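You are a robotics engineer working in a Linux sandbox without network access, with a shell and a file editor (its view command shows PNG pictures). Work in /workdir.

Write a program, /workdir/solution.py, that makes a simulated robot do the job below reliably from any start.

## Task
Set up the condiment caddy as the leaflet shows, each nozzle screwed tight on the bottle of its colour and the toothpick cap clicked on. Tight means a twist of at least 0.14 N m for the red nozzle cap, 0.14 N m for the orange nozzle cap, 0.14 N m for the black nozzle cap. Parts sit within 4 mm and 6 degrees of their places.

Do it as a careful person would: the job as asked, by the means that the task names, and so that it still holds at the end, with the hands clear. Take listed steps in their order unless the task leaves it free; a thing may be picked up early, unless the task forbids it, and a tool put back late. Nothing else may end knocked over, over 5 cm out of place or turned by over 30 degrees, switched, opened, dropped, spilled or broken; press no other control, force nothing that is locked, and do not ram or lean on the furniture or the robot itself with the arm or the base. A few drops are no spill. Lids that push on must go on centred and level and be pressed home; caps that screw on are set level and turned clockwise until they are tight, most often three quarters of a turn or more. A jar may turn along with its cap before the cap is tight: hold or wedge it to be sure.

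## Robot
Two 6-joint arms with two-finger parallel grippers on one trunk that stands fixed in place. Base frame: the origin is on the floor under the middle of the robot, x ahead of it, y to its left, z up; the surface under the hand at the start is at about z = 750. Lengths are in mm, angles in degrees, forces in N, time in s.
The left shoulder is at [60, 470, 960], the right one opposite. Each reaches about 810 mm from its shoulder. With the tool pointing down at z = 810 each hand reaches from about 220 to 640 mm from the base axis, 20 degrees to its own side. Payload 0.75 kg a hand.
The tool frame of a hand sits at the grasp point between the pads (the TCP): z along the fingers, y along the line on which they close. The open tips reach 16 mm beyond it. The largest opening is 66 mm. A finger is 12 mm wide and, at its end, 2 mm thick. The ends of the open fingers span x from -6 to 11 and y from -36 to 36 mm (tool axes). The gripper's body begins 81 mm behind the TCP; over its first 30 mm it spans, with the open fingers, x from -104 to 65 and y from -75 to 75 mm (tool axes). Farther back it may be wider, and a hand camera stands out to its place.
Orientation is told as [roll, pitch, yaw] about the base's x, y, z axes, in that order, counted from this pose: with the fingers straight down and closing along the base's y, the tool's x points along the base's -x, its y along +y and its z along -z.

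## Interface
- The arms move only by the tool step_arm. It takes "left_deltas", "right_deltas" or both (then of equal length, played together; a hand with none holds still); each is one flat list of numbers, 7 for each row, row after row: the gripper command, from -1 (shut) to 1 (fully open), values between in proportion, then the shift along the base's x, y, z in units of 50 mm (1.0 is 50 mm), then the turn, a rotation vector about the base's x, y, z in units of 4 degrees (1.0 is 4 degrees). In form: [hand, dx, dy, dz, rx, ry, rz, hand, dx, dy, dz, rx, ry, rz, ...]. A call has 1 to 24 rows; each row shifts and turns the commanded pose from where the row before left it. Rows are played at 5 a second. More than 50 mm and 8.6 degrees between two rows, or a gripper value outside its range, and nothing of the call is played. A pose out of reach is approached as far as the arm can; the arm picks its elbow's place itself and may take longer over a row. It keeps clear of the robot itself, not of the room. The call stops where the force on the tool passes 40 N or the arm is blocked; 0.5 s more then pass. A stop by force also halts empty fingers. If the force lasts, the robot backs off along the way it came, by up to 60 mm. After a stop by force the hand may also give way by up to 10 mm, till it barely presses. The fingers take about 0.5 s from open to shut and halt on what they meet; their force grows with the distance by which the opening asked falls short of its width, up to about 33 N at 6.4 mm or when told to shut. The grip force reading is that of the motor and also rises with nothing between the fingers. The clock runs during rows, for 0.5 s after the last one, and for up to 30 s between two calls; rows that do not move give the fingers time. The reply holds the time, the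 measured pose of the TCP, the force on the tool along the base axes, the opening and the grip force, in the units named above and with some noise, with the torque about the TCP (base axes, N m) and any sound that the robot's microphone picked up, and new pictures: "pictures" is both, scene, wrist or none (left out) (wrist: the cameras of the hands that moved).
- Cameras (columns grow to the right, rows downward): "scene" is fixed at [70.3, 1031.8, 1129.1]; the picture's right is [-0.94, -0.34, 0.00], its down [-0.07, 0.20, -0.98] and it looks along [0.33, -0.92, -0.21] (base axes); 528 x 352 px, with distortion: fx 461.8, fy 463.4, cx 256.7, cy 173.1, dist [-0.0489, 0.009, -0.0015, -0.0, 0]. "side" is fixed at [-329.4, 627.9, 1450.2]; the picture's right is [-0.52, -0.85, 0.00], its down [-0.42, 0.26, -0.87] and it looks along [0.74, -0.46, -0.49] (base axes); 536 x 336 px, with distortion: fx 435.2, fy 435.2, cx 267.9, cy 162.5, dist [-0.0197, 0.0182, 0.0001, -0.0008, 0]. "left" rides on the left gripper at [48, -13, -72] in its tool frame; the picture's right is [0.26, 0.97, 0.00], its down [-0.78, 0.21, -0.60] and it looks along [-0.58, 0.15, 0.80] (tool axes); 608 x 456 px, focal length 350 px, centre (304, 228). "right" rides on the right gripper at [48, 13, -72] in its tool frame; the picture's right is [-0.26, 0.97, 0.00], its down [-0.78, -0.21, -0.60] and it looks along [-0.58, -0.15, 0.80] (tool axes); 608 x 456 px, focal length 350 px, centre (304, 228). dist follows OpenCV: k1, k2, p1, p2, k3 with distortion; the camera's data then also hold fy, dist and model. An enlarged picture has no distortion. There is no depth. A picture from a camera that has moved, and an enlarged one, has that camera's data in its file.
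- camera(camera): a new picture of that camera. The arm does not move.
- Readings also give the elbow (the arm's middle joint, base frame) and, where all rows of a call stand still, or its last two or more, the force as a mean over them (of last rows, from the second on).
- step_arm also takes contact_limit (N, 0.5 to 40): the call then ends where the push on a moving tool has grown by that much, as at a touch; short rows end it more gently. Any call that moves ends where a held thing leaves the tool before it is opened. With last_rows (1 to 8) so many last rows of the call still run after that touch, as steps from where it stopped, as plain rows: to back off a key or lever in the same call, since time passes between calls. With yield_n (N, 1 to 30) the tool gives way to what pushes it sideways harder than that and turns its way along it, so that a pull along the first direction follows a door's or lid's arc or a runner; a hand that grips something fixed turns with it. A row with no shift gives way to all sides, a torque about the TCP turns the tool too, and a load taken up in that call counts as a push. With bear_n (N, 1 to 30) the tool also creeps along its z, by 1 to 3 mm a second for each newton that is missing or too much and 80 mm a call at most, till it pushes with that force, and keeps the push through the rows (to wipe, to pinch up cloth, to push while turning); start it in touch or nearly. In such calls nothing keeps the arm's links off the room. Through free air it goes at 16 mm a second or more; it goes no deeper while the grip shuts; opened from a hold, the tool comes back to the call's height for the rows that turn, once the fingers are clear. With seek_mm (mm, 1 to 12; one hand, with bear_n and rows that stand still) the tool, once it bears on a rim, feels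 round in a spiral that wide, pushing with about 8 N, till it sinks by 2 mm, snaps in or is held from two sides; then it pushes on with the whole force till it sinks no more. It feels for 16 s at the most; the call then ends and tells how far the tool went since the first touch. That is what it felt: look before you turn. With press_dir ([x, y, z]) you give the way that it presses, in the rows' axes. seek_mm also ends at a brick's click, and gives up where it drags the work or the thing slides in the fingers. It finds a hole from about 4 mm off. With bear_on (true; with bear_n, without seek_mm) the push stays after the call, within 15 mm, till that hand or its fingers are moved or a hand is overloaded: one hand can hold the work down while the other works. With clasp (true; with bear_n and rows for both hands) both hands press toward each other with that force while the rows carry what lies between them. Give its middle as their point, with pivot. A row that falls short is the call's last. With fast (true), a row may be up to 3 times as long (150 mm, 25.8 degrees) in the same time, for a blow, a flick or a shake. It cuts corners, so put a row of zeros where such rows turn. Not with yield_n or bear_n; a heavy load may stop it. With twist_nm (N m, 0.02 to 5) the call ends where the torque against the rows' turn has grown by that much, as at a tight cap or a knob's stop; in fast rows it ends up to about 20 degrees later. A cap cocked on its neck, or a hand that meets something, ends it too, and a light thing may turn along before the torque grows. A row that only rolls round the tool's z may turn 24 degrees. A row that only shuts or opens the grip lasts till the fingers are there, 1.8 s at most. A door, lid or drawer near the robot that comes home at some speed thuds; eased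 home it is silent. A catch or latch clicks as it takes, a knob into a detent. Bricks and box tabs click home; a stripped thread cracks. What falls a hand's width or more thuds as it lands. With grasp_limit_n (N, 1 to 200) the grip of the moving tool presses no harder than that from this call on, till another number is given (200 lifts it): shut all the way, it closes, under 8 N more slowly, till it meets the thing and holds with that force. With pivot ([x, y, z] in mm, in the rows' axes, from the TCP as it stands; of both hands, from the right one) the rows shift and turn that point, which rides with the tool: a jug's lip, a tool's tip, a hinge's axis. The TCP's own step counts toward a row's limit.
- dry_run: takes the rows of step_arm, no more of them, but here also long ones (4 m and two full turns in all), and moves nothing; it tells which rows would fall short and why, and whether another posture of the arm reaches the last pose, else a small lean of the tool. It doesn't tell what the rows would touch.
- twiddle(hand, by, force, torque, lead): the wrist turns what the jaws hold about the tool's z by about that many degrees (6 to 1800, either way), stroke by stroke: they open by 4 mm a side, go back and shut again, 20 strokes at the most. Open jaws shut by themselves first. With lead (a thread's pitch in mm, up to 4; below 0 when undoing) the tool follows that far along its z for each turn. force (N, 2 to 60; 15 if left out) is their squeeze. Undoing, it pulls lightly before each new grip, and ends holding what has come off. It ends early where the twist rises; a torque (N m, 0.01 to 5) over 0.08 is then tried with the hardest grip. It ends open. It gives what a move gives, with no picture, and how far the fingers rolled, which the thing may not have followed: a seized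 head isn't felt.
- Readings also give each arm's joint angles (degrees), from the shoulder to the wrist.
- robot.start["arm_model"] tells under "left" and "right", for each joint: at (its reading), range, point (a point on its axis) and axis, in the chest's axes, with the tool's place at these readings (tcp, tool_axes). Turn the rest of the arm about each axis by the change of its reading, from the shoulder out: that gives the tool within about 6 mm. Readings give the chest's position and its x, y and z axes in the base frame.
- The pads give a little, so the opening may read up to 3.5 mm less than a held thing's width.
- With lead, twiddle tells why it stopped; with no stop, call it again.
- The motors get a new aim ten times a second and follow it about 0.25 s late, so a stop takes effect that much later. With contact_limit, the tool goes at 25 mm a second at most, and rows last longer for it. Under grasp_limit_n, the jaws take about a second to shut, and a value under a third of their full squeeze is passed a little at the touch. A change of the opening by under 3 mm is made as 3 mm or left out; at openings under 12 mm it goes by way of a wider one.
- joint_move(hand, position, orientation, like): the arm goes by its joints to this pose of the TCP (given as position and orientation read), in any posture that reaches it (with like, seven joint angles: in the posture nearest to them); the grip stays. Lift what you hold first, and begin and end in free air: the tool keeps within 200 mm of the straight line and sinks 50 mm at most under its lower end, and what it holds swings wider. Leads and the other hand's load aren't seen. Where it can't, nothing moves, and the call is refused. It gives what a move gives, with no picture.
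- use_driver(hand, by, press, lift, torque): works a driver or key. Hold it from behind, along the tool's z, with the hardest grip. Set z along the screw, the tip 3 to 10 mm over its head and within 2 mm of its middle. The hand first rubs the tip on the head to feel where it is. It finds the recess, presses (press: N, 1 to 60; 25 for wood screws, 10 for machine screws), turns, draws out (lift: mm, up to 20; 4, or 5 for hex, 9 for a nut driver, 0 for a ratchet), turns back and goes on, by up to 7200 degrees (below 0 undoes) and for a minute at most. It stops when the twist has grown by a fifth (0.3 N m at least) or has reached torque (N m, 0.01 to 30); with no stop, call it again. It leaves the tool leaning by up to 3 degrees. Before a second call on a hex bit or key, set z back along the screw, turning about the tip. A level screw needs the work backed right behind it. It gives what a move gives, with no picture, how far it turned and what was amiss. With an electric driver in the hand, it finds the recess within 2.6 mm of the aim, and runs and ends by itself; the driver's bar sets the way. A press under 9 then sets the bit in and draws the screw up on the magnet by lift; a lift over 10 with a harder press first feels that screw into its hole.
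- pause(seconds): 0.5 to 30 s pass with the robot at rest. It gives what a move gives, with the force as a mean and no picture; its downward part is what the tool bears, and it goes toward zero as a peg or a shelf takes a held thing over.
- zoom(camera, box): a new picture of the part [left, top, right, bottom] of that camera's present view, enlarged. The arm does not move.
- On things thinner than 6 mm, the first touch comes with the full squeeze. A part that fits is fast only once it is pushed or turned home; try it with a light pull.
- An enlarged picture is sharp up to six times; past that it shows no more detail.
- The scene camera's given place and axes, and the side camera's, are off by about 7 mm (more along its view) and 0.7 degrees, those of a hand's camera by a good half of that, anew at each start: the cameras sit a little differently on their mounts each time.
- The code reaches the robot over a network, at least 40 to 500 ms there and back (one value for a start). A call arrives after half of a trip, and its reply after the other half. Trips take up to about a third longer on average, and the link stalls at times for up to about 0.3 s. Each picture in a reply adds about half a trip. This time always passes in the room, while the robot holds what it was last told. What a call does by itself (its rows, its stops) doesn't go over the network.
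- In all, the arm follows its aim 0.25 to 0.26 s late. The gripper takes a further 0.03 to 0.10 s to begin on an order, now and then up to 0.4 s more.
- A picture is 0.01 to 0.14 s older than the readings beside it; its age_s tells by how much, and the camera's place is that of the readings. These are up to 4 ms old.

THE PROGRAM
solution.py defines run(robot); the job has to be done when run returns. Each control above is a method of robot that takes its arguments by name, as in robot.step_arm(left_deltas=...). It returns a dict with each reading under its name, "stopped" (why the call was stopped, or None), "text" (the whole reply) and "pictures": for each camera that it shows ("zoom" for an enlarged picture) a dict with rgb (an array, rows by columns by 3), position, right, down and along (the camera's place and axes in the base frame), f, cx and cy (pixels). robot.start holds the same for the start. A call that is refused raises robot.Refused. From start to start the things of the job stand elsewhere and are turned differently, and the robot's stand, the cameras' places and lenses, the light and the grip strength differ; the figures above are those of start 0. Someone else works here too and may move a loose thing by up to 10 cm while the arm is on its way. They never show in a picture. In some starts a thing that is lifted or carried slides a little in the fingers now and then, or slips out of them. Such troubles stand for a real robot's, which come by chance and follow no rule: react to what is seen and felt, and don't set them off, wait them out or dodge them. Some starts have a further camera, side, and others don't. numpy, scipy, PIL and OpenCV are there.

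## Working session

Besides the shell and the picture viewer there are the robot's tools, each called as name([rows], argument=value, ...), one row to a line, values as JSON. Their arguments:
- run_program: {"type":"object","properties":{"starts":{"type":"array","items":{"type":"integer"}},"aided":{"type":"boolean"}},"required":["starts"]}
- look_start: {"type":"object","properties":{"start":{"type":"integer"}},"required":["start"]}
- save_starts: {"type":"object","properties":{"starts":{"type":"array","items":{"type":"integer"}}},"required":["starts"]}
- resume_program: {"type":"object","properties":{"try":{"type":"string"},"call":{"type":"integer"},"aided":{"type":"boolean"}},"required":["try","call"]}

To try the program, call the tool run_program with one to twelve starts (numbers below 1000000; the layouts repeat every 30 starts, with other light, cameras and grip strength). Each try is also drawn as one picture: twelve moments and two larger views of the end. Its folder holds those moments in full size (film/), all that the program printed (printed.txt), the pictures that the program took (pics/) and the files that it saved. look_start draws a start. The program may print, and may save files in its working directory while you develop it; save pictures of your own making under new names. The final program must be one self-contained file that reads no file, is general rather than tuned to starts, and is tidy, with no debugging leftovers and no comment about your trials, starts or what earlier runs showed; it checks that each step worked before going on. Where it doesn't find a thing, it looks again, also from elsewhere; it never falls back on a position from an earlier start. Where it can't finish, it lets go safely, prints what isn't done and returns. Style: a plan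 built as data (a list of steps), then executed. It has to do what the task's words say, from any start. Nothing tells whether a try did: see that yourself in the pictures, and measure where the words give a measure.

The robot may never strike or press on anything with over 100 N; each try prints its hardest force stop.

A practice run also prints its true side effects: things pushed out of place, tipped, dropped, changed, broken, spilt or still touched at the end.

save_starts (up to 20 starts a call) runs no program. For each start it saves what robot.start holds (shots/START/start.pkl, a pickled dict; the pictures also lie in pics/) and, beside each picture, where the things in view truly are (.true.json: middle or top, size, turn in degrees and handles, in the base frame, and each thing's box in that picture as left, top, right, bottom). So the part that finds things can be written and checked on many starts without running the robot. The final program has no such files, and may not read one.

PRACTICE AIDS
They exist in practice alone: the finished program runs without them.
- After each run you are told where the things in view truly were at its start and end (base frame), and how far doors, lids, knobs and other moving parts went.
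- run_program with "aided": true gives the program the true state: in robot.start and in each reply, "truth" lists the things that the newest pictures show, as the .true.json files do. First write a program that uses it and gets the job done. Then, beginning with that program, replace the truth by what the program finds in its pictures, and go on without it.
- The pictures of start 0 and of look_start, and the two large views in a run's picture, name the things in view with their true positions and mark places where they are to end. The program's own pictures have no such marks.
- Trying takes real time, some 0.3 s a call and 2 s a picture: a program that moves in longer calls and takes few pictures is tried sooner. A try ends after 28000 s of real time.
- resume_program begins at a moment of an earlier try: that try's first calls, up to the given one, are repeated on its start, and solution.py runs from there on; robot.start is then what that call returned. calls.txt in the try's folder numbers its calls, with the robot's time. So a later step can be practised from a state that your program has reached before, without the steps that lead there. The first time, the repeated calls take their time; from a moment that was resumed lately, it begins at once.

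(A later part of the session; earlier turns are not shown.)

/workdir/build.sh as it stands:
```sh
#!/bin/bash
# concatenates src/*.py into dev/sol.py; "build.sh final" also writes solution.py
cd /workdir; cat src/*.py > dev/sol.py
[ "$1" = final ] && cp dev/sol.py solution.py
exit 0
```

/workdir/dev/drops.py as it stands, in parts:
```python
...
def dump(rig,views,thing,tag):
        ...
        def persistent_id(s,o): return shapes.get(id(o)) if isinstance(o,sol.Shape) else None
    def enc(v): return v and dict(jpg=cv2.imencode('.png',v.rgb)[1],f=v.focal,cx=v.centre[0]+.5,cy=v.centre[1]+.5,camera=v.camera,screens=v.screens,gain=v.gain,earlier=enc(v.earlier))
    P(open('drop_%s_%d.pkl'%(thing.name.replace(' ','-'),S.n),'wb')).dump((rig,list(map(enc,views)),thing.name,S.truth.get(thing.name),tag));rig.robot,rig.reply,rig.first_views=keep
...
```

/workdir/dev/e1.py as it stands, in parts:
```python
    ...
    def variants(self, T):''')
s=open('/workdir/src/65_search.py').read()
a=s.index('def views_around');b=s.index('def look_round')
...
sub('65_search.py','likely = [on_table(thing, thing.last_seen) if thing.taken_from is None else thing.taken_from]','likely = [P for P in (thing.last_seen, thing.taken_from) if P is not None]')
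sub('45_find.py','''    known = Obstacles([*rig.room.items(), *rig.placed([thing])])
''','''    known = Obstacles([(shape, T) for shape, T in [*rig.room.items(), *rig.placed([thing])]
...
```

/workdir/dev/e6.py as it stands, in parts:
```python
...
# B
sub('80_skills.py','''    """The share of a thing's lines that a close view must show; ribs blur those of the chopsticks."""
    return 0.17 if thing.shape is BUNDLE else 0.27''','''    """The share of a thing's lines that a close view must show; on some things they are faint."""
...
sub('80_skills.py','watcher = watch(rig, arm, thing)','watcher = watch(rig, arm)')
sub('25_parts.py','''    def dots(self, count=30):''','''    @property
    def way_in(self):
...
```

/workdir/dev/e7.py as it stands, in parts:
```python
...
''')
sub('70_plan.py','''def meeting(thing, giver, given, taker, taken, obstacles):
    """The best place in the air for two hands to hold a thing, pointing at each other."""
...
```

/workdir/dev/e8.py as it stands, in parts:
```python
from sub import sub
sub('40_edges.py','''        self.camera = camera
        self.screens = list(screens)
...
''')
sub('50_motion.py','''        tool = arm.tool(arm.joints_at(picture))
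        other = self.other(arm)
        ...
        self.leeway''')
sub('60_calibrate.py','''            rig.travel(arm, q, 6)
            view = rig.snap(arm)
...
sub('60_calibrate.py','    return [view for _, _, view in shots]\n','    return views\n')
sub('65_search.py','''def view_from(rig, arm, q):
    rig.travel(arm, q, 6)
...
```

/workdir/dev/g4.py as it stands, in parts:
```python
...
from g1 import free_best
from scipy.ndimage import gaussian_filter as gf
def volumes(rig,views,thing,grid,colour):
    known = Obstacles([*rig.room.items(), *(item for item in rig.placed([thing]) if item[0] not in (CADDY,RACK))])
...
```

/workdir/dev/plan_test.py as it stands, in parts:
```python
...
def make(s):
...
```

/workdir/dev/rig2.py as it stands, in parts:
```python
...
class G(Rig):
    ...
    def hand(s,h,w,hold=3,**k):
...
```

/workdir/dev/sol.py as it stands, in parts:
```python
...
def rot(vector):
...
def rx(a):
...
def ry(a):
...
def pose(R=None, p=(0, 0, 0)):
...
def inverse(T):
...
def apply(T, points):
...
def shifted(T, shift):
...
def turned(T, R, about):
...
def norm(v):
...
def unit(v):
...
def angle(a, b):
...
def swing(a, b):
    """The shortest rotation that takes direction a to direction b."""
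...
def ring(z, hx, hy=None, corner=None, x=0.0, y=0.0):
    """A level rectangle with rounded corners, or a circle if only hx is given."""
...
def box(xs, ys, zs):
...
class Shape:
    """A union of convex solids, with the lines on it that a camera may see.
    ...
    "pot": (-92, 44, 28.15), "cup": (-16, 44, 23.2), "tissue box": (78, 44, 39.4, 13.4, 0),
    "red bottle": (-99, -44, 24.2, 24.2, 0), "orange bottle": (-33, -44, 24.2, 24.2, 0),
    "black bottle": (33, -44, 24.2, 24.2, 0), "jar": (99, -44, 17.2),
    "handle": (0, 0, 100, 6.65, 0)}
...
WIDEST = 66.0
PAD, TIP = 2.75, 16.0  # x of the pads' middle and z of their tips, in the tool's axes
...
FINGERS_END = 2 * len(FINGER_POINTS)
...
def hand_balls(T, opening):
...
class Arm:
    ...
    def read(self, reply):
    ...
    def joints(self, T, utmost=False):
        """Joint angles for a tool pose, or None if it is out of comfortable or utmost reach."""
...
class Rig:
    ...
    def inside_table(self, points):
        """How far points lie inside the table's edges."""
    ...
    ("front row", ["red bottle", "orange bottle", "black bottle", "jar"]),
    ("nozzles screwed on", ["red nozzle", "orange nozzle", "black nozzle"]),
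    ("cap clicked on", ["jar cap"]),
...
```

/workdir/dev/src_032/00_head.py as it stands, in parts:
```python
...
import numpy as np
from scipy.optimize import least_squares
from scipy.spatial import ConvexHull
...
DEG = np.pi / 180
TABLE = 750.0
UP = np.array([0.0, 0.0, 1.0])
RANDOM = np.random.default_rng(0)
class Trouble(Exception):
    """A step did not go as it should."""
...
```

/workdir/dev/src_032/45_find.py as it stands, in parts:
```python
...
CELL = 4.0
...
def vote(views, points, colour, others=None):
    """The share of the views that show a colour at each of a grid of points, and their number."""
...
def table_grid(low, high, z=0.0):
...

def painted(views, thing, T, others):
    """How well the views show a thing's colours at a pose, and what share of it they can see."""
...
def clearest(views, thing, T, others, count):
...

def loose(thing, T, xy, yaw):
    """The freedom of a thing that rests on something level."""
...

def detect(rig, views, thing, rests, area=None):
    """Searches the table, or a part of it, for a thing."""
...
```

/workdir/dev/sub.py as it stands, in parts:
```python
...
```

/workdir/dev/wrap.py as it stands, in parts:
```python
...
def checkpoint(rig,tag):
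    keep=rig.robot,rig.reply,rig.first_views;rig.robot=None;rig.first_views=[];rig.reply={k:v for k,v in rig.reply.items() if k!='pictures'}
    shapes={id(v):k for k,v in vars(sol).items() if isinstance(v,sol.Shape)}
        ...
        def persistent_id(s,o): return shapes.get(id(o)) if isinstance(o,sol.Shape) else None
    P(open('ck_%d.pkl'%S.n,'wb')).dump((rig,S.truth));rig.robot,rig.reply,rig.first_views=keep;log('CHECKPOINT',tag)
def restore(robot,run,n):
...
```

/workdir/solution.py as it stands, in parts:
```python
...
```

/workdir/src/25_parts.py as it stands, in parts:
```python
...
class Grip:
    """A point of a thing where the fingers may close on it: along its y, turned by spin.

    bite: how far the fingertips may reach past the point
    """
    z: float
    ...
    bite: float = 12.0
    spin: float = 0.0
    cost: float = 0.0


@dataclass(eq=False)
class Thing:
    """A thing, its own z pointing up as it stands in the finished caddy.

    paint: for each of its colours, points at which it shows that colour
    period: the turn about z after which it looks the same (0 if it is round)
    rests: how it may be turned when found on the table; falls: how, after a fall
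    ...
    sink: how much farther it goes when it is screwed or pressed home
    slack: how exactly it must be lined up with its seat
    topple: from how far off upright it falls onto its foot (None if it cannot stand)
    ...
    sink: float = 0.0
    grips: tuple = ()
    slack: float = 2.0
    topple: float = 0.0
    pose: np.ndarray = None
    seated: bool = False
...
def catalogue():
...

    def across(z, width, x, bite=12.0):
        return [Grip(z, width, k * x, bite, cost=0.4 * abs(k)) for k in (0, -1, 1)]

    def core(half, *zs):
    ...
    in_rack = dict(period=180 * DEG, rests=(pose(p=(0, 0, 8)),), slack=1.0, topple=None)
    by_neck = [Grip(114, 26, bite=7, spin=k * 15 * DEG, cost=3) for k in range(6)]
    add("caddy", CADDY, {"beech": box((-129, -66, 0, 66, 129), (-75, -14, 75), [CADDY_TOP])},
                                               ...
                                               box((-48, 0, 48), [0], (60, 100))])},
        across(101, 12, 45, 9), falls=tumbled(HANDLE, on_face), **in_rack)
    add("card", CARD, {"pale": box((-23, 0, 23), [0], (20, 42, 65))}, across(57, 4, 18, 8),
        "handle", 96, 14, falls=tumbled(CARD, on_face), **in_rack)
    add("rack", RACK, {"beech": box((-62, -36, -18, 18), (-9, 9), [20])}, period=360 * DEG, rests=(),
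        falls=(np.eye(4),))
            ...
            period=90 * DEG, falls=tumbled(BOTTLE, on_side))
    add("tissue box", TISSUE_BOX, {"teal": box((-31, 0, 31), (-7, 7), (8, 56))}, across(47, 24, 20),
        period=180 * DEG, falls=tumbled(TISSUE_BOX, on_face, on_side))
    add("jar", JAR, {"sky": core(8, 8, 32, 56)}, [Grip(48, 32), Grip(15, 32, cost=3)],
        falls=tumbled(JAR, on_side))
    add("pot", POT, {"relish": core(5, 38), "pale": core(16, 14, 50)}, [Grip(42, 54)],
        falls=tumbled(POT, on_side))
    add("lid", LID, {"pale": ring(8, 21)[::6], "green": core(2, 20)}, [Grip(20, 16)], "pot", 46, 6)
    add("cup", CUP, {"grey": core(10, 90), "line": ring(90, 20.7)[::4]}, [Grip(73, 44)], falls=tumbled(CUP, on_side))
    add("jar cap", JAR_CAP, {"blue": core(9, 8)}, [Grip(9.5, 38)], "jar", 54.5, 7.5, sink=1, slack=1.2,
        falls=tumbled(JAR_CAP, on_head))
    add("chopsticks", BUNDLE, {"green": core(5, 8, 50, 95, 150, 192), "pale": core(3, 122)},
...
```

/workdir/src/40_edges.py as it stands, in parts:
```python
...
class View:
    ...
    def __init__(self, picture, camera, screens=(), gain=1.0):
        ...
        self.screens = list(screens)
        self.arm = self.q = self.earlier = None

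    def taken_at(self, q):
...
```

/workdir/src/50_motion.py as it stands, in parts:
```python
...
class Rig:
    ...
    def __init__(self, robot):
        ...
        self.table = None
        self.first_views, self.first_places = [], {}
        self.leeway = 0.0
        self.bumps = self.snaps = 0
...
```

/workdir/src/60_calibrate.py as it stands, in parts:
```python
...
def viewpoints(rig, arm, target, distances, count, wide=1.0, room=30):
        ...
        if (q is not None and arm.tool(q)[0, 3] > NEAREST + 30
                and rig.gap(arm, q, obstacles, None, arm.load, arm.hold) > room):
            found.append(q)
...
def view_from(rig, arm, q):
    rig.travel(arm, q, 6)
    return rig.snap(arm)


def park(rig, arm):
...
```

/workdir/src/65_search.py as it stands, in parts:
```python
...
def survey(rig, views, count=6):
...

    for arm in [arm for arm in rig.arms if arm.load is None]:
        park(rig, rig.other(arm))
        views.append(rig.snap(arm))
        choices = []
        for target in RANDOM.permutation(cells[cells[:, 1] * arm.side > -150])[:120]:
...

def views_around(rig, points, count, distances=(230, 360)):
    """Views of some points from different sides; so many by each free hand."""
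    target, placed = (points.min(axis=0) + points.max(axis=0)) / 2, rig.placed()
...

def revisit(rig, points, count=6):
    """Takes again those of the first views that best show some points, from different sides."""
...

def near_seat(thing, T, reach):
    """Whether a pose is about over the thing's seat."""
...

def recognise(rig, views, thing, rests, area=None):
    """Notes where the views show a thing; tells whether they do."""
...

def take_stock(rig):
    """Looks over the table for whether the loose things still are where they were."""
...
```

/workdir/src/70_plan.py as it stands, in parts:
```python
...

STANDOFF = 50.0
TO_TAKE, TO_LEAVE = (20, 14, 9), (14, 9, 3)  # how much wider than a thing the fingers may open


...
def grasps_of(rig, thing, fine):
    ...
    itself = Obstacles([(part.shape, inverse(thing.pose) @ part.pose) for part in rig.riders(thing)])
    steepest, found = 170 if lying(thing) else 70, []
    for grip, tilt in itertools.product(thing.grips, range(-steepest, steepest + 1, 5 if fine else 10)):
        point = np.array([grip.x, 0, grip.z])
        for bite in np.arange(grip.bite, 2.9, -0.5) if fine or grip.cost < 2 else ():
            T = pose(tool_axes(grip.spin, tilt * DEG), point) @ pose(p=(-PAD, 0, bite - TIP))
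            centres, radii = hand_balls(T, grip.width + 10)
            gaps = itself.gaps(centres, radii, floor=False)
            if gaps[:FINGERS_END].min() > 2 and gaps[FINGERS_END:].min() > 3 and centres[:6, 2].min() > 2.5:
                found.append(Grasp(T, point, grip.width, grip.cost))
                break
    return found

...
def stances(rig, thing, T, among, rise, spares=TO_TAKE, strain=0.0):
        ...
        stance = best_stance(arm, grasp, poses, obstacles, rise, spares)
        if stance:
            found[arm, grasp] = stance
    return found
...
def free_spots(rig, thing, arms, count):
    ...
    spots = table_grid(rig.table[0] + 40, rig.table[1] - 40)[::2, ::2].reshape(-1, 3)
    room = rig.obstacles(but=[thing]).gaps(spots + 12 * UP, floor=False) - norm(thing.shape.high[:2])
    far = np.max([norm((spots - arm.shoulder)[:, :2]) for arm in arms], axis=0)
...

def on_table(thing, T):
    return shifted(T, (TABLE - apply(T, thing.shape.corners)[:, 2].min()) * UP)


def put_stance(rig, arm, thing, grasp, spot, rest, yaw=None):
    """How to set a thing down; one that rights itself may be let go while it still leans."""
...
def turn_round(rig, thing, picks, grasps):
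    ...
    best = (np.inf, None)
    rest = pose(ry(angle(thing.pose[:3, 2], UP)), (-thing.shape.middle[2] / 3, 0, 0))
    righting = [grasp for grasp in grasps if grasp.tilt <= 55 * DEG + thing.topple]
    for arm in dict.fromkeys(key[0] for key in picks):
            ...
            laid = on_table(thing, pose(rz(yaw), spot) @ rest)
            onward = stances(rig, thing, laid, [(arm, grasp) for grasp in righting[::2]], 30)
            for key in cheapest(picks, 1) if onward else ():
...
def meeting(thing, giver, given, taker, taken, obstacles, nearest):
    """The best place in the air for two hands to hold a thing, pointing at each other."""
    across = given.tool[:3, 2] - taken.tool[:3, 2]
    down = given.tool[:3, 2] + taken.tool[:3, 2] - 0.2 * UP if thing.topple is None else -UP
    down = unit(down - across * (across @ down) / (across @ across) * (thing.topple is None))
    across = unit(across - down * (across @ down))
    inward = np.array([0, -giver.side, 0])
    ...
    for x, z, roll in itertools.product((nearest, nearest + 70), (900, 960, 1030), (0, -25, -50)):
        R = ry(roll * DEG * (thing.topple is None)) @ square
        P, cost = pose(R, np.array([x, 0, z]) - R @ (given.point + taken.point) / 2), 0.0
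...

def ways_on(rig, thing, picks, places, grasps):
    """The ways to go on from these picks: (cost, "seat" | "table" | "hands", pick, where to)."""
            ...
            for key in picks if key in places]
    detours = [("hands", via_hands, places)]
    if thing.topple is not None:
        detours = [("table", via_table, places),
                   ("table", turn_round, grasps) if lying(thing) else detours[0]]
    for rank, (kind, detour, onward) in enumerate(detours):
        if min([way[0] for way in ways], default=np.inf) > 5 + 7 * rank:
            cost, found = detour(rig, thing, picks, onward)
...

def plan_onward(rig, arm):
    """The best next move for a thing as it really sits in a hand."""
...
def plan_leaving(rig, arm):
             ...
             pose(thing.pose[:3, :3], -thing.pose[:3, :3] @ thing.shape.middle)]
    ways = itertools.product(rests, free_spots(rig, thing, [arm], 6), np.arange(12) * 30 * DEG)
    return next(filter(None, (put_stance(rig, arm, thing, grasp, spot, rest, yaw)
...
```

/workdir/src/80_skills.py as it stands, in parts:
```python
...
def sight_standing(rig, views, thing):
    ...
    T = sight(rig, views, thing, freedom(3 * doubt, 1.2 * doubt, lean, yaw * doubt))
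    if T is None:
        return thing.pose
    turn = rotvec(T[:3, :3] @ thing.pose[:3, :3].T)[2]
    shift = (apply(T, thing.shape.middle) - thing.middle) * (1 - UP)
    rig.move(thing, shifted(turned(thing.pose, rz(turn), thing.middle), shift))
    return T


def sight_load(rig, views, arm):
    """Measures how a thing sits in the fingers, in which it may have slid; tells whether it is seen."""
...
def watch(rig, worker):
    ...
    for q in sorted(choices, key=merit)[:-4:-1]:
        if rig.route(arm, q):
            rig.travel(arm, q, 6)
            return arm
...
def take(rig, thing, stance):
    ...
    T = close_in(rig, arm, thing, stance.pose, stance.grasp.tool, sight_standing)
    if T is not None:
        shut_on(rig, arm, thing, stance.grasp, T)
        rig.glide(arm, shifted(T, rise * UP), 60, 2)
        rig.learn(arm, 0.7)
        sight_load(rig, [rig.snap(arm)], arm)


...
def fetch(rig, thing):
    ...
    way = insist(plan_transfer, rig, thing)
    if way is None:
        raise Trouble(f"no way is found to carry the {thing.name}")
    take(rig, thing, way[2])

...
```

View /workdir/dev/t.png

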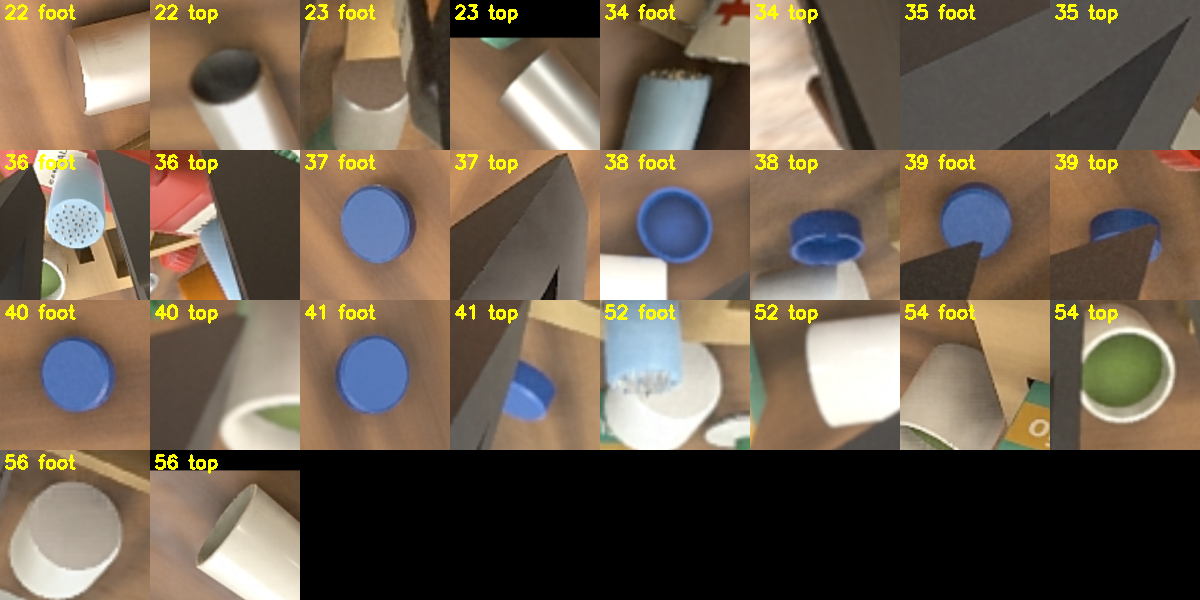

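```bash
cd /workdir/dev; cp -r ../src src_034; cat > e9.py <<'EOF'
from sub import sub
import re
# ---- parts
sub('25_parts.py','''    """A point of a thing where the fingers may close on it: along its y, turned by spin.

    bite: how far the fingertips may reach past the point
    """''','''    """A point of a thing where the fingers may close on it, along its y.

    bite: how far the fingertips may reach past the point
    turn: a rotation vector, in degrees, for a grip that closes along another line
    """''')
sub('25_parts.py','''    spin: float = 0.0
    cost: float = 0.0


@dataclass(eq=False)
class Thing:''','''    turn: tuple = (0, 0, 0)
    cost: float = 0.0


@dataclass(eq=False)
class Thing:''')
sub('25_parts.py','''    paint: for each of its colours, points at which it shows that colour
''','''    paint: for each of its colours, the main one first, points at which it shows that colour
''')
sub('25_parts.py','''    slack: how exactly''','''    grips: where it may be held; rescues: where else, after a fall
    hollow: the z of its open end, and how uneven an end must look to be taken for that
    slack: how exactly''')
sub('25_parts.py','''    grips: tuple = ()
''','''    grips: tuple = ()
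    rescues: tuple = ()
    hollow: tuple = None
''')
sub('25_parts.py','''    def across(z, width, x, bite=12.0):
        return [Grip(z, width, k * x, bite, cost=0.4 * abs(k)) for k in (0, -1, 1)]
''','''    def across(z, width, x, bite=12.0, turn=(0, 0, 0)):
        return [Grip(z, width, k * x, bite, turn, 0.4 * abs(k)) for k in (0, -1, 1)]
''')
sub('25_parts.py',"spin=k * 15 * DEG, cost=3","turn=(0, 0, 15 * k), cost=3")
sub('25_parts.py',"across(101, 12, 45, 9), falls=tumbled(HANDLE, on_face), **in_rack)","across(101, 12, 45, 9), falls=tumbled(HANDLE, on_face),\n        rescues=across(100, 20, 26, 3.5, (90, 0, 0)), **in_rack)")
sub('25_parts.py','''"handle", 96, 14, falls=tumbled(CARD, on_face), **in_rack)''','''"handle", 96, 14, falls=tumbled(CARD, on_face),
        rescues=[Grip(z, 56, bite=1, turn=(0, 0, 90)) for z in (34, 46)], **in_rack)''')
sub('25_parts.py','''(-7, 7), (8, 56))}, across(47, 24, 20),
        period=180 * DEG, falls=tumbled(TISSUE_BOX, on_face, on_side))''','''(-7, 7), (8, 24, 57))}, across(47, 24, 20),
        period=180 * DEG, falls=tumbled(TISSUE_BOX, on_face, on_side),
        rescues=[*across(31.15, 62.3, 20, 8, (90, 0, 0)), Grip(15, 24)])''')
sub('25_parts.py',"falls=tumbled(JAR, on_side))","falls=tumbled(JAR, on_side), hollow=(62, 0.065))")
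sub('25_parts.py','''{"relish": core(5, 38), "pale": core(16, 14, 50)}, [Grip(42, 54)],
        falls=tumbled(POT, on_side))''','''{"pale": core(16, 14, 50), "relish": core(5, 38)}, [Grip(42, 54)],
        falls=tumbled(POT, on_side), rescues=[Grip(12, 54)], hollow=(52, 0.19))''')
sub('25_parts.py','''[Grip(20, 16)], "pot", 46, 6)''','''[Grip(20, 16)], "pot", 46, 6,
        falls=tumbled(LID, ry(140 * DEG), on_head), rescues=[Grip(7.5, 55, bite=6)])''')
sub('25_parts.py','''[Grip(73, 44)], falls=tumbled(CUP, on_side))''','''[Grip(73, 44)],
        falls=tumbled(CUP, on_side), rescues=[Grip(50, 44), Grip(17, 44)], hollow=(90, 0.18))''')
sub('25_parts.py','''falls=tumbled(JAR_CAP, on_head))''','''falls=tumbled(JAR_CAP, on_head), rescues=[Grip(5.5, 38, bite=6)], hollow=(0, 0.12))''')
# ---- views
sub('40_edges.py',"        self.arm = self.q = self.earlier = None\n","        self.arm = self.q = None\n")
sub('50_motion.py',"        self.first_views, self.first_places = [], {}\n","")
sub('60_calibrate.py',"rig.gap(arm, q, obstacles, None, arm.load, arm.hold) > room","rig.gap(arm, q, obstacles, WIDEST) > room")
sub('60_calibrate.py','''    rig.travel(arm, q, 6)
    return rig.snap(arm)''','''    rig.travel(arm, q, 6)
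    if arm.grip < WIDEST:
        rig.open(arm, WIDEST)
    return rig.snap(arm)''')
sub('80_skills.py','''        if rig.route(arm, q):
            rig.travel(arm, q, 6)''','''        arm.grip = WIDEST
        if rig.route(arm, q):
            rig.travel(arm, q, 6)''')
# ---- find
sub('45_find.py','''def painted(views''','''def colour_volume(rig, views, thing, grid):
    """How well the views agree on a thing's main colour, in cells over a part of the table."""
    colour, others = next(iter(thing.paint)), [other for other in rig.things.values()
                                               if other is not thing and other.pose is not None]
    views = [view.without([(other.shape, other.pose) for other in others if colour in other.paint])
             for view in views]
    known = Obstacles([*rig.room.items(), *((other.shape, other.pose) for other in others if other.grips)])
    layers = []
    for z in np.arange(0, 170, CELL):
        share, count = vote(views, grid + z * UP, colour)
        free = known.gaps((grid + z * UP).reshape(-1, 3), floor=False).reshape(share.shape) > -2
        layers.append(free * share * count / (count + 1))
    return np.pad(layers, 1)


def tumbles(rig, views, thing, area, count=10):
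    """The poses, at any height and angle, in which a thing best fills a patch of its colour."""
    grid, shape = table_grid(*area), thing.shape
    volume = colour_volume(rig, views, thing, grid)
    cloud = RANDOM.uniform(shape.low - 14, shape.high + 14, (3000, 3))
    outside = np.min([(cloud @ planes[:, :3].T + planes[:, 3]).max(axis=1) for planes in shape.planes], axis=0)
    within, around = cloud[outside < 0][:60], cloud[abs(outside - 10) < 4][:90]

    def score(middles, turns):
        def filling(probes):
            cells = (middles[:, None] + (probes - shape.middle) @ turns.transpose(0, 2, 1) - grid[0, 0]) / CELL
            cells = np.clip(cells[..., ::-1] + 1.5, 0, np.array(volume.shape) - 1).astype(int)
            return volume[cells[..., 0], cells[..., 1], cells[..., 2]].mean(axis=1)

        return filling(within) - 0.8 * filling(around)

    odds = np.maximum(gaussian_filter(volume, 1) - gaussian_filter(volume, shape.radius / 6), 1e-3).ravel() ** 4
    cells = np.unravel_index(RANDOM.choice(len(odds), 6000, p=odds / odds.sum()), volume.shape)
    middles, turns = grid[0, 0] + CELL * (np.transpose(cells[::-1]) - 1), Rotation.random(6000).as_matrix()
    best = np.argsort(-score(middles, turns))[:80]
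    for step in 0.8 ** np.arange(14):
        change = step * RANDOM.normal(size=(2400, 6)) * (np.arange(2400) % 30 > 0)[:, None]
        middles = middles[best].repeat(30, axis=0) + change[:, :3] * shape.radius / 6
        turns = Rotation.from_rotvec(0.4 * change[:, 3:]).as_matrix() @ turns[best].repeat(30, axis=0)
        best = score(middles, turns).reshape(80, 30).argmax(axis=1) + 30 * np.arange(80)
    chosen = []
    for k in best[np.argsort(-score(middles[best], turns[best]))]:
        T = pose(turns[k], middles[k] - turns[k] @ shape.middle)
        if len(chosen) < count and all(distance(thing, T, P) > 0.3 * shape.radius for P in chosen):
            chosen.append(T)
    return chosen


def painted(views''')
sub('00_head.py',"from scipy.optimize","from scipy.ndimage import gaussian_filter\nfrom scipy.optimize")
s=open('/workdir/src/45_find.py').read()
a=s.index('def loose(');b=s.index('def detect(')
s=s[:a]+'''def best_supported(rig, views, thing, poses, reach=5.0, enough=0.5, resting=True):
    """The pose, near one of these, that the views bear out best, with its merit from 0 to 1."""
    others, best = rig.placed([thing]), (0.0, None)
    turn = np.clip(2 * reach / thing.shape.radius, 3 * DEG, 18 * DEG)
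    for T in poses:
        spread = freedom(reach, 0, 0, turn * bool(thing.period or abs(T[2, 2]) < 0.99))
        found = fit(clearest(views, thing, T, others, 4), thing.shape, T,
                    spread if resting else freedom(reach, reach, turn, turn), others, blur=0.6)
        merit = found.support * np.sqrt(painted(views, thing, found.pose, others)[0]) * (1 if resting else 0.87)
        best = better(best, (merit, found.pose))
        if merit > enough:
            break
    return best


def better(*candidates):
    return max(candidates, key=lambda candidate: candidate[0])


'''+s[b:]
open('/workdir/src/45_find.py','w').write(s)
# ---- search
s=open('/workdir/src/65_search.py').read()
a=s.index('def revisit(');b=s.index('def near_seat(');s=s[:a]+s[b:]
a=s.index('def recognise(');b=s.index('def take_stock(')
s=s[:a]+'''def note(rig, views, thing, T):
    """Notes where a thing was found, and what follows from that."""
    rig.move(thing, T)
    if thing.shape is LEAFLET:
        rig.room[LEAFLET_STAND] = T @ inverse(pose(LEAFLET_LEAN))
    if thing.shape is HANDLE and rig.things["card"].taken_from is None and T[2, 2] > 0.999:
        recognise_card(rig, views)


def recognise(rig, views, thing):
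    """Notes where the views show a thing as it is at the start; tells whether they do."""
    merit, T = detect(rig, views, thing, thing.rests)
    if thing.shape is LEAFLET and T is not None and merit < 0.35:
        beside = [T @ pose(p=(x, 0, 0)) for x in range(-160, 161, 20)]
        merit, T = best_supported(rig, views, thing, beside, 12)
    if merit > SURE * (0.5 if thing.shape is LEAFLET else 1):
        note(rig, views, thing, T)
    return thing.pose is not None


def look_round(rig):
    """Calibrates the arms and finds all things."""
    views = calibrate(rig)
    for _ in range(3):
        survey(rig, views)
        rig.table = table_corners(views)
        rig.room[WALL] = pose(p=(0, min(-600, rig.table[0][1]), 0))
        missing = [thing for thing in rig.things.values()
                   if thing.pose is None and not recognise(rig, views, thing)]
        if not any(thing.grips for thing in missing):
            break
    rig.unknown = []


def on_table(thing, T):
    return shifted(T, (TABLE - apply(T, thing.shape.corners)[:, 2].min()) * UP)


def rested(thing, T):
    """The pose in which a thing would lie or stand if it sank from here onto the table."""
    ups = [P[2, :3] for rest in (*thing.rests, *thing.falls) for P in thing.variants(rest)]
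    up = T[:3, :3] @ max(ups, key=lambda up: up @ T[2, :3])
    return on_table(thing, turned(T, swing(up, UP), apply(T, thing.shape.middle)))


def trace(rig, views, thing, near, reach, likely):
    """The merit and pose with which a thing that fell or was pushed is best seen around a point."""
    area = near[:2] - reach - thing.shape.radius / 2, near[:2] + reach + thing.shape.radius / 2
    best = better(best_supported(rig, views, thing, likely),
                  detect(rig, views, thing, (*thing.rests, *thing.falls), area))
    if not thing.grips or (best[0] > 0.5 and best[1][2, 2] > 0.999):
        return best
    leaning = tumbles(rig, views, thing, area)
    leaning += [shifted(best[1], z * UP) for z in (0, 8, 18, 32) if best[0]]
    free = best_supported(rig, views, thing, leaning, 4.5, 1, False)
    sunk = [rested(thing, T) for T in (free[1], *leaning[:4]) if T is not None]
    return better(best, best_supported(rig, views, thing, sunk, 5, 1), free)


def end_faces(thing):
    """Points on a thing's foot and on its top, and the way that each faces."""
    half, height = thing.shape.high[1], thing.shape.high[2]
    disc = np.vstack([ring(0, half * share)[::4] for share in (0.2, 0.35, 0.5, 0.65)])
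    return [(disc, -UP), (disc + height * UP, UP)]


def right_way_round(rig, views, thing, T):
    """This pose or the one turned end for end: an open end looks less even than a closed one."""
    flipped, others = T @ pose(rx(np.pi), thing.shape.high * UP), rig.placed([thing])
    evidence = 0.01 * T[2, 2]
    if thing.shape is TISSUE_BOX:
        evidence += painted(views, thing, T, others)[0] - painted(views, thing, flipped, others)[0]
    elif not thing.hollow:
        return T
    for disc, normal in end_faces(thing) if thing.hollow else ():
        points, shades = apply(T, disc), []
        for view in views:
            (rgb,), (seen,) = view.colours(points[None])
            seen &= view.clear(points, others)
            if seen.mean() > 0.8 and T[:3, :3] @ normal @ unit(view.camera[:3, 3] - points[0]) > 0.3:
                shades.append(norm(np.log(rgb[seen] + 15).std(axis=0)))
        if shades:
            open_end = disc[0, 2] == thing.hollow[0]
            evidence += np.log((np.median(shades) + 0.01) / thing.hollow[1]) * (1 if open_end else -1)
    return T if evidence >= 0 else flipped


def look_closer(rig, views, thing, T):
    """Adds close views of a thing's likely pose, of its ends too; returns what they bear out."""
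    rig.move(thing, T)
    dots = thing.dots(20)
    points, facing = [dots], [np.tile(UP, (len(dots), 1))]
    for disc, normal in end_faces(thing) if thing.hollow else ():
        points.append(apply(T, disc[::4]))
        facing.append(np.tile(T[:3, :3] @ normal, (len(disc[::4]), 1)))
    middle, size = thing.middle, thing.shape.radius
    try:
        views += views_around(rig, np.vstack(points), 3, (170 + size, 250 + size), np.vstack(facing))
    finally:
        thing.pose = None
    return trace(rig, views, thing, middle, 40, [T])


def locate(rig, thing):
    """Looks for a thing again: around where it was last seen, then on the whole table."""
    views, best, last = [], (0.0, None), thing.last_seen
    for reach in (130, 220, None) if last is not None else (None,):
        if last is not None:
            near = np.r_[apply(last, thing.shape.middle)[:2], TABLE]
            wary = box((-130, 130), (-130, 130), (0, min(thing.shape.high[2], 125)))
            rig.unknown = [(Shape([wary], step=999), pose(p=near))]
        if reach is None:
            survey(rig, views)
            found = detect(rig, views, thing, (*thing.rests, *thing.falls))
        else:
            around = near + box((-0.6, 0, 0.6), (-0.6, 0, 0.6), [15 / reach]) * reach
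            views += views_around(rig, around, 3, (130 + reach, 230 + reach))
            likely = [last, thing.taken_from, thing.goal if near_seat(thing, last, 25) else None]
            found = trace(rig, views, thing, near, reach, [T for T in likely if T is not None])
        if found[0] > SURE / 2 and not (found[0] > 0.45 and found[1][2, 2] > 0.999):
            found = look_closer(rig, views, thing, found[1])
        rig.unknown, best = [], better(best, found)
        if best[0] > 0.3:
            break
    if best[0] < SURE:
        raise Trouble(f"the {thing.name} is not to be found")
    note(rig, views, thing, right_way_round(rig, views, thing, best[1]))
    thing.confirmed = last is not None and distance(thing, thing.pose, last) < 5
    if near_seat(thing, thing.pose, 9) and abs(thing.pose[2, 3] - thing.goal[2, 3]) < 9:
        check_seat(rig, views, thing)


'''+s[b:]
open('/workdir/src/65_search.py','w').write(s)
sub('65_search.py','''def views_around(rig, points, count, distances=(230, 360)):
    """Views of some points from different sides; so many by each free hand."""''','''def views_around(rig, points, count, distances=(230, 360), facing=None):
    """Views of some points, which may face some way, from different sides; so many by each free hand."""''')
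sub('65_search.py','''    for arm in [arm for arm in rig.arms if arm.load is None]:
        park(rig, rig.other(arm))
        choices = [(q, eye, unhidden(points, eye, placed))
''','''    def sees(eye):
        square = 1 if facing is None else np.clip(1.5 * facing @ unit(eye - target), 0, 1)
        return unhidden(points, eye, placed) * square

    for arm in [arm for arm in rig.arms if arm.load is None]:
        park(rig, rig.other(arm))
        choices = [(q, eye, sees(eye))
''')
# ---- plan
sub('70_plan.py','''    steepest, found = 170 if lying(thing) else 70, []
    for grip, tilt in itertools.product(thing.grips, range(-steepest, steepest + 1, 5 if fine else 10)):
        point = np.array([grip.x, 0, grip.z])
        for bite in np.arange(grip.bite, 2.9, -0.5) if fine or grip.cost < 2 else ():
            T = pose(tool_axes(grip.spin, tilt * DEG), point) @ pose(p=(-PAD, 0, bite - TIP))
            centres, radii = hand_balls(T, grip.width + 10)
            gaps = itself.gaps(centres, radii, floor=False)
            if gaps[:FINGERS_END].min() > 2 and gaps[FINGERS_END:].min() > 3 and centres[:6, 2].min() > 2.5:
                found.append(Grasp(T, point, grip.width, grip.cost))
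                break
''','''    steepest, found = 180 if lying(thing) else 70, []
    grips = [grip for grip in (*thing.grips, *thing.rescues * (fine and lying(thing))) if fine or grip.cost < 2]
    for grip, tilt in itertools.product(grips, range(-steepest, steepest + 1, 5 if fine else 10)):
        point, axes = np.array([grip.x, 0, grip.z]), rot(np.multiply(grip.turn, DEG)) @ tool_axes(0, tilt * DEG)
        for bite in np.arange(grip.bite, min(grip.bite, 3) - 0.1, -0.5):
            T = pose(axes, point) @ pose(p=(-PAD, 0, bite - TIP))
            centres, radii = hand_balls(T, grip.width + 10)
            gaps = itself.gaps(centres, radii, floor=False)
            if (gaps[:FINGERS_END].min() > 2 and gaps[FINGERS_END:].min() > 3
                    and (axes[2, 2] > -0.05 or centres[:6, 2].min() > 2.5)):
                found.append(Grasp(T, point, grip.width, grip.cost))
                break
''')
sub('70_plan.py','''def on_table(thing, T):
    return shifted(T, (TABLE - apply(T, thing.shape.corners)[:, 2].min()) * UP)


''','')
sub('70_plan.py',"floor=False) - norm(thing.shape.high[:2])","floor=False)\n    room -= min(norm(thing.shape.high[:2]), 45)")
sub('70_plan.py','''        if stance:
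            stance.cost += 2 * lean ** 2''','''        if stance and obstacles.gaps(apply(stance.pose, thing.shape.skin), floor=False).min() > 6:
            stance.cost += 2 * lean ** 2''')
sub('70_plan.py','''    across = given.tool[:3, 2] - taken.tool[:3, 2]
    down = given.tool[:3, 2] + taken.tool[:3, 2] - 0.2 * UP if thing.topple is None else -UP
    down = unit(down - across * (across @ down) / (across @ across) * (thing.topple is None))
''','''    anyhow = thing.topple is None or given.tilt > STEEP
    across = given.tool[:3, 2] - taken.tool[:3, 2]
    down = given.tool[:3, 2] + taken.tool[:3, 2] - (0.01, 0, 0.2) if anyhow else -UP
    down = unit(down - across * (across @ down) / (across @ across) * anyhow)
''')
sub('70_plan.py',"R = ry(roll * DEG * (thing.topple is None)) @ square","R = ry(roll * DEG * anyhow) @ square")
sub('70_plan.py','''STANDOFF = 50.0
''','''STANDOFF = 50.0
STEEP = 75 * DEG  # a thing that is held at more than this angle to its axis cannot be stood up
''')
sub('70_plan.py','''def ways_on(rig''','''def righting(rig, thing, picks, grasps):
    """The best way to pass a fallen thing to a hand that can then hold it upright."""
    upright = {(arm, grasp): Stance(arm, grasp, thing.goal, WIDEST, 3 + grasp.cost + grasp.tilt ** 2)
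               for arm in rig.arms for grasp in grasps[::2] if grasp.tilt < 46 * DEG}
    return via_hands(rig, thing, {key: picks[key] for key in picks if key[1].tilt > STEEP}, upright)


def ways_on(rig''')
sub('70_plan.py','''    detours = [("hands", via_hands, places)]
    if thing.topple is not None:
        detours = [("table", via_table, places),
                   ("table", turn_round, grasps) if lying(thing) else detours[0]]
    for rank, (kind, detour, onward) in enumerate(detours):
''','''    stands, fallen = thing.topple is not None, lying(thing)
    detours = ([("table", via_table, places)] * stands + [("table", turn_round, grasps)] * (stands and fallen)
               + [("hands", via_hands, places)] + [("hands", righting, grasps)] * fallen)
    for rank, (kind, detour, onward) in enumerate(detours):
''')
sub('70_plan.py','''    rest = pose(ry(angle(thing.pose[:3, 2], UP)), (-thing.shape.middle[2] / 3, 0, 0))
    righting = [grasp''','''    rest = pose(ry(angle(rested(thing, thing.pose)[:3, 2], UP)), (-thing.shape.middle[2] / 3, 0, 0))
    raising = [grasp''')
sub('70_plan.py',"for grasp in righting[::2]]","for grasp in raising[::2]]")
sub('70_plan.py','''def plan_onward(rig''','''def plan_pick(rig, thing):
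    """Some way to pick a thing up, whatever comes of it."""
    for fine, strain in [(False, 0), *((True, strain) for strain in (0, 15, 30, 45, 62))]:
        everyone = itertools.product(rig.arms, grasps_of(rig, thing, fine))
        picks = stances(rig, thing, thing.pose, everyone, lift_of(thing), TO_TAKE, strain * DEG)
        if picks or (fine and thing in racked(rig)):
            return min(picks.values(), key=lambda stance: stance.cost, default=None)
    return None


def plan_onward(rig''')
sub('70_plan.py','''    ways = itertools.product(rests, free_spots(rig, thing, [arm], 6), np.arange(12) * 30 * DEG)''','''    spots = free_spots(rig, thing, rig.arms, 3) + free_spots(rig, thing, [arm], 6)
    ways = itertools.product(rests, spots, np.arange(12) * 30 * DEG)''')
sub('80_skills.py','''    if way is None:
        raise Trouble(f"no way is found to carry the {thing.name}")
    take(rig, thing, way[2])''','''    stance = way[2] if way else insist(plan_pick, rig, thing)
    if stance is None:
        raise Trouble(f"no way is found to pick up the {thing.name}")
    take(rig, thing, stance)''')
sub('80_skills.py','''    if T is not None:
        shut_on(rig, arm, thing, stance.grasp, T)
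        rig.glide(arm, shifted(T, rise * UP), 60, 2)
        rig.learn(arm, 0.7)
        sight_load(rig, [rig.snap(arm)], arm)
''','''    if T is None:
        return
    if stance.grasp.width > 50 and thing.shape is CARD:  # flat on the table: the fingertips feel for that
        rig.glide(arm, shifted(T, -3.5 * UP), 25, 1)
    shut_on(rig, arm, thing, stance.grasp, T)
    rig.glide(arm, shifted(T, rise * UP), 60, 2)
    rig.learn(arm, 0.7)
    sight_load(rig, [rig.snap(arm)], arm)
''')
EOF
python3 e9.py; cd ..; ./build.sh; cd dev; cat plan_test.py; sed -i 's/,rig.first_views;rig.robot=None;rig.first_views=\[\];/;rig.robot=None;/; s/rig.robot,rig.reply,rig.first_views=keep/rig.robot,rig.reply=keep/; s/,earlier=enc(v.earlier))/)/' wrap.py drops.py; grep -n first_views *.py | grep -v "^e[0-9]"
```

```text
from exp import *
import json,re,types
def layout(s):
    txt=open('/workdir/dev/lay.txt').read().split('== ')[s+1];out={}
    for m in re.finditer(r'^\s+([a-z ]+?)\s+(\[.*?\]) (\[.*?\]) (\S+) (\d+)',txt,re.M):
        o=dict(name=m[1],centre=json.loads(m[2]),yaw=float(m[4]),tilt=float(m[5]));out[NAMES[m[1]]]=tpose(o)
    return out
def spots(rig):
    pts=np.vstack([apply(t.pose,t.shape.skin)[:,:2] for t in rig.things.values() if t.pose is not None and t.name!='leaflet']);eq=ConvexHull(pts).equations
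    g=box(np.arange(200,720,10),np.arange(-560,520,10),[TABLE]);return g[(g[:,:2]@eq[:,:2].T+eq[:,2]).max(1)<-5]
def make(s):
    rig=Rig(types.SimpleNamespace(start=pickle.load(open(f'/workdir/shots/{s}/start.pkl','rb'))))
    for n,T in layout(s).items(): rig.things[n].pose=T
    th=rig.things;th['rack'].pose=min((P@inverse(HANDLE_IN_RACK) for P in th['handle'].variants(th['handle'].pose)),key=lambda R:norm((R@CARD_IN_RACK-th['card'].pose)[:3,3]));c=th['caddy'].pose[:2,3]-(245,495);rig.table=c,c+TABLE_SIZE;rig.unknown=[];rig.room[WALL]=pose(p=(0,min(-600,c[1]),0))
    x=max([630]+[apply(t.pose,t.shape.skin)[:,0].max()+20 for t in th.values() if t.pose is not None and t.pose[1,3]<0])
    th['leaflet'].pose=pose(rz(-90*DEG)@LEAFLET_LEAN,(x+15,c[1]+340,752));rig.room[LEAFLET_STAND]=th['leaflet'].pose@inverse(pose(LEAFLET_LEAN));return rig
def far(t): return -min(norm((t.goal[:3,3]-a.shoulder)[:2]) for a in RIG.arms)
if __name__=='__main__':
  for s in map(int,sys.argv[1:]):
    RIG=rig=make(s);th=rig.things;t0=time.time();out=[]
    col=('red','orange','black')
    for group in(['pot','cup','tissue box'],['lid'],[c+' bottle' for c in col]+['jar'],[c+' nozzle' for c in col],['jar cap'],['handle'],['card'],['chopsticks']):
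      for t in best_order(rig,[th[n] for n in group]):
        txt=t.name.replace('bottle','B').replace('nozzle','N').replace('orange ','o').replace('black ','k').replace('red ','r').replace('tissue box','tis').replace('chopsticks','chop')+':'
        try:
          if t in racked(rig) and not handy(rig,t):
            g=nearer_rack(rig);txt+='slide ' if g is not None else 'NOSLIDE '
            if g is not None: shift_rack(rig,g)
          for i in range(5):
            r=insist(plan_transfer,rig,t)
            if r is None: raise Trouble('no way is found to carry')
            c,kind,a,b=r;txt+='%s%d%s%s%.0f '%(a.arm.name[0].upper(),round(a.grasp.tilt/DEG),'c'*(a.grasp.width==18),{'seat':'=','table':'_','hands':'>'}[kind],c)
            if kind!='table':break
            t.pose=b.pose if b.pose[2,2]<.7 else pose(rz(heading(b.pose[:3,0])),[*b.pose[:2,3],750])
          t.pose=t.goal;t.seated=True
          if 'nozzle' in t.name:
            c,arm,tools=plan_strokes(rig,t);txt+='@%s%d/%d/%.0f '%(arm.name[0].upper(),round(angle(tools[0][:3,2],-UP)/DEG),10*len(tools)-10,c);t.pose=shifted(t.goal,-6*UP)
        except Trouble as e: txt+='FAIL('+str(e)[16:21]+') ';t.pose=t.goal
        if not re.fullmatch(r'[^:]*:[LR]-?\d+=[0-3] ',txt): out.append(txt)
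    print(s,'%ds'%(time.time()-t0),'|'.join(out),flush=True)
```

```bash
cd /workdir/dev; cat > fall_test.py <<'EOF'
from plan_test import *
ORDER=['pot','cup','tissue box','lid','red bottle','orange bottle','black bottle','jar','red nozzle','orange nozzle','black nozzle','jar cap','handle','card','chopsticks']
def grab(rig,t,s):
    a=s.arm
    for o in rig.arms: o.load=None;o.q=o.aim=o.joints(pose(tool_axes(0,0),o.shoulder+[270,-30*o.side,110]))
    a.load,a.grasp,a.hold=t,s.grasp,inverse(s.grasp.tool);t.pose=s.pose;a.q=a.aim=a.joints(s.tool,True);a.opening=a.grip=s.grasp.width;return a
def tag(s): return '%s%d/w%d'%(s.arm.name[0].upper(),round(s.grasp.tilt/DEG),s.grasp.width)
def chain_(rig,t):
    txt='';arm=None
    for i in range(9):
        if arm is None:
            r=insist(plan_transfer,rig,t);s=r[2] if r else insist(plan_pick,rig,t)
            if s is None: return txt+'NOPICK'
            arm=grab(rig,t,s);t.pose=shifted(t.pose,30*UP);arm.q=arm.aim=arm.joints(t.pose@s.grasp.tool,True);txt+=tag(s)+('(%.0f)'%r[0] if r else '(any)')
        w=insist(plan_onward,rig,arm)
        if w is None:
            s=insist(plan_leaving,rig,arm)
            if s is None: return txt+' NOLEAVE'
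            w=0,'leave',s
        _,kind,s=w
        G=shifted(s.tool,40*UP) if kind!='hands' else s.pose@inverse(arm.hold);q=arm.joints(G,True)
        if q is None or rig.route(arm,q) is None: txt+=' NOROUTE'
        if kind=='seat': return txt+' =%.0f'%s.cost
        if kind=='hands': arm=grab(rig,t,s);txt+=' > '+tag(s)
        else:
            txt+=' %s%d '%('_' if kind=='table' else '~',angle(s.pose[:3,2],UP)/DEG);arm.load=None;arm=None;t.pose=rested(t,s.pose)
    return txt+' LOOP'
def prepare(s,name):
    rig=make(s)
    for n in ORDER[:ORDER.index(name)]: u=rig.things[n];u.pose=u.goal;u.seated=True;u.on_base=u.seat
    for o in rig.arms: o.q=o.aim=o.joints(pose(tool_axes(0,0),o.shoulder+[270,-30*o.side,110]))
    return rig,rig.things[name]
if __name__=='__main__':
  for spec in sys.argv[2:]:
    name,k=spec.replace('-',' ').split(':');
    for s in map(int,sys.argv[1].split(',')):
        rig,t=prepare(s,name);rng=np.random.default_rng(s);t0=time.time()
        if k!='n':
            m=t.middle
            for i in range(300):
                T=pose(rz(rng.uniform(0,6.3)),[*(m[:2]+rng.normal(0,30+i/3,2)),TABLE])@t.falls[int(k)]
                if rig.obstacles(but=[t]).gaps(apply(T,t.shape.skin),floor=False).min()>3 and rig.inside_table(apply(T,t.shape.skin)).min()>0: break
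            t.pose=T
        print(spec,s,t.middle[:2].round(),chain_(rig,t),'%ds'%(time.time()-t0),flush=True)
EOF
export OMP_NUM_THREADS=1; (timeout 550 python3 fall_test.py 1,4,7 red-bottle:0 cup:0 jar:0 pot:0 tissue-box:0 tissue-box:1 > o1.txt 2>&1 &  timeout 550 python3 fall_test.py 1,4,7 handle:0 card:0 jar-cap:0 lid:0 lid:1 > o2.txt 2>&1; wait); cat o1.txt o2.txt
```

```text
Traceback (most recent call last):
  File "/workdir/dev/fall_test.py", line 44, in <module>
    print(spec,s,t.middle[:2].round(),chain_(rig,t),'%ds'%(time.time()-t0),flush=True)
                                      ~~~~~~^^^^^^^
  File "/workdir/dev/fall_test.py", line 12, in chain_
    r=insist(plan_transfer,rig,t);s=r[2] if r else insist(plan_pick,rig,t)
  File "/workdir/dev/sol.py", line 2011, in insist
    found = plan(rig, subject)
  File "/workdir/dev/sol.py", line 2084, in plan_transfer
    ways += [(cost + strain / 3, *way) for cost, *way in ways_on(rig, thing, picks, places, grasps)]
                                                         ~~~~~~~^^^^^^^^^^^^^^^^^^^^^^^^^^^^^^^^^^^
  File "/workdir/dev/sol.py", line 1997, in ways_on
    detours = ([("table", via_table, places)] * stands + [("table", turn_round, grasps)] * (stands and fallen)
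                                                         ~~~~~~~~~~~~~~~~~~~~~~~~~~~~~~~~^~~~~~~~~~~~~~~~~~~~~
TypeError: can't multiply sequence by non-int of type 'numpy.bool'
Traceback (most recent call last):
  File "/workdir/dev/fall_test.py", line 44, in <module>
    print(spec,s,t.middle[:2].round(),chain_(rig,t),'%ds'%(time.time()-t0),flush=True)
                                      ~~~~~~^^^^^^^
  File "/workdir/dev/fall_test.py", line 12, in chain_
    r=insist(plan_transfer,rig,t);s=r[2] if r else insist(plan_pick,rig,t)
  File "/workdir/dev/sol.py", line 2011, in insist
    found = plan(rig, subject)
  File "/workdir/dev/sol.py", line 2084, in plan_transfer
    ways += [(cost + strain / 3, *way) for cost, *way in ways_on(rig, thing, picks, places, grasps)]
                                                         ~~~~~~~^^^^^^^^^^^^^^^^^^^^^^^^^^^^^^^^^^^
  File "/workdir/dev/sol.py", line 1998, in ways_on
    + [("hands", via_hands, places)] + [("hands", righting, grasps)] * fallen)
                                       ~~~~~~~~~~~~~~~~~~~~~~~~~~~~~~^~~~~~~~
TypeError: can't multiply sequence by non-int of type 'numpy.bool'
```

```bash
cd /workdir/dev; python3 -c "
from sub import sub
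sub('70_plan.py','return thing.pose[2, 2] < 0.7','return bool(thing.pose[2, 2] < 0.7)')"; ../build.sh; export OMP_NUM_THREADS=1; (timeout 550 python3 fall_test.py 1,4,7 red-bottle:0 cup:0 jar:0 pot:0 tissue-box:0 tissue-box:1 > o1.txt 2>&1 &  timeout 550 python3 fall_test.py 1,4,7 handle:0 card:0 jar-cap:0 lid:0 lid:1 > o2.txt 2>&1; wait); cat o1.txt o2.txt
```

```text
red-bottle:0 1 [699. 273.] L50/w46(2) =1 1s
red-bottle:0 4 [342. 169.] L60/w46(3) =2 0s
red-bottle:0 7 [417. 304.] L60/w46(3) =2 1s
cup:0 1 [ 671. -394.] R90/w44(13) _90 R70/w44(2) =2 24s
cup:0 4 [ 525. -257.] R75/w44(3) =3 3s
cup:0 7 [ 548. -481.] R65/w44(4) =3 2s
jar:0 1 [ 597. -273.] R60/w32(3) =2 0s
jar:0 4 [ 506. -321.] R60/w32(2) =2 0s
jar:0 7 [ 751. -381.] R35/w32(13) _0 R0/w32(0) =0 4s
pot:0 1 [ 342. -222.] R50/w54(4) =2 0s
pot:0 4 [ 600. -360.] R95/w54(13) _90 R50/w54(3) =2 28s
pot:0 7 [ 541. -343.] R45/w54(10) _0 R40/w54(3) =2 3s
tissue-box:0 1 [ 465. -287.] R90/w62(13) _90 R60/w24(3) =2 11s
tissue-box:0 4 [ 343. -434.] R90/w62(13) _90 R60/w24(2) =2 11s
tissue-box:0 7 [ 409. -501.] R90/w62(13) _90 R60/w24(2) =1 11s
tissue-box:1 1 [ 465. -287.] R50/w24(3) =1 0s
tissue-box:1 4 [ 333. -335.] R40/w24(3) =1 1s
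tissue-box:1 7 [ 409. -501.] R90/w24(13) _90 R50/w24(2) =1 13s
handle:0 1 [426. 368.] L90/w20(6) > R40/w12 =1 5s
handle:0 4 [694. 268.] L90/w20(8) > R50/w12 =2 8s
handle:0 7 [549. 178.] L90/w20(5) > R40/w12 =1 5s
card:0 1 [366. 196.] L90/w56(4) > R20/w4 =0 9s
card:0 4 [490. 296.] L90/w56(4) > R30/w4 =0 7s
card:0 7 [621. 123.] L75/w56(any) ~90 L90/w56(4) > R40/w4 =1 20s
jar-cap:0 1 [ 340. -385.] R180/w38(13) > L40/w38 _0 R20/w38(1) =0 14s
jar-cap:0 4 [ 290. -243.] R180/w38(9) > L55/w38 =1 7s
jar-cap:0 7 [ 765. -446.] R140/w38(13) > L0/w38 _0 R10/w38(0) =0 11s
lid:0 1 [ 421. -384.] R135/w55(8) > L20/w16 =0 3s
lid:0 4 [ 397. -193.] R120/w55(8) > L30/w16 =1 3s
lid:0 7 [ 428. -380.] R130/w55(13) > L5/w16 _0 R40/w16(2) =1 6s
lid:1 1 [ 421. -384.] R155/w55(9) > L20/w16 =0 4s
lid:1 4 [ 397. -193.] R175/w55(9) > L40/w16 =1 4s
lid:1 7 [ 428. -380.] R175/w55(14) > L35/w16 _0 R40/w16(2) =1 6s
```

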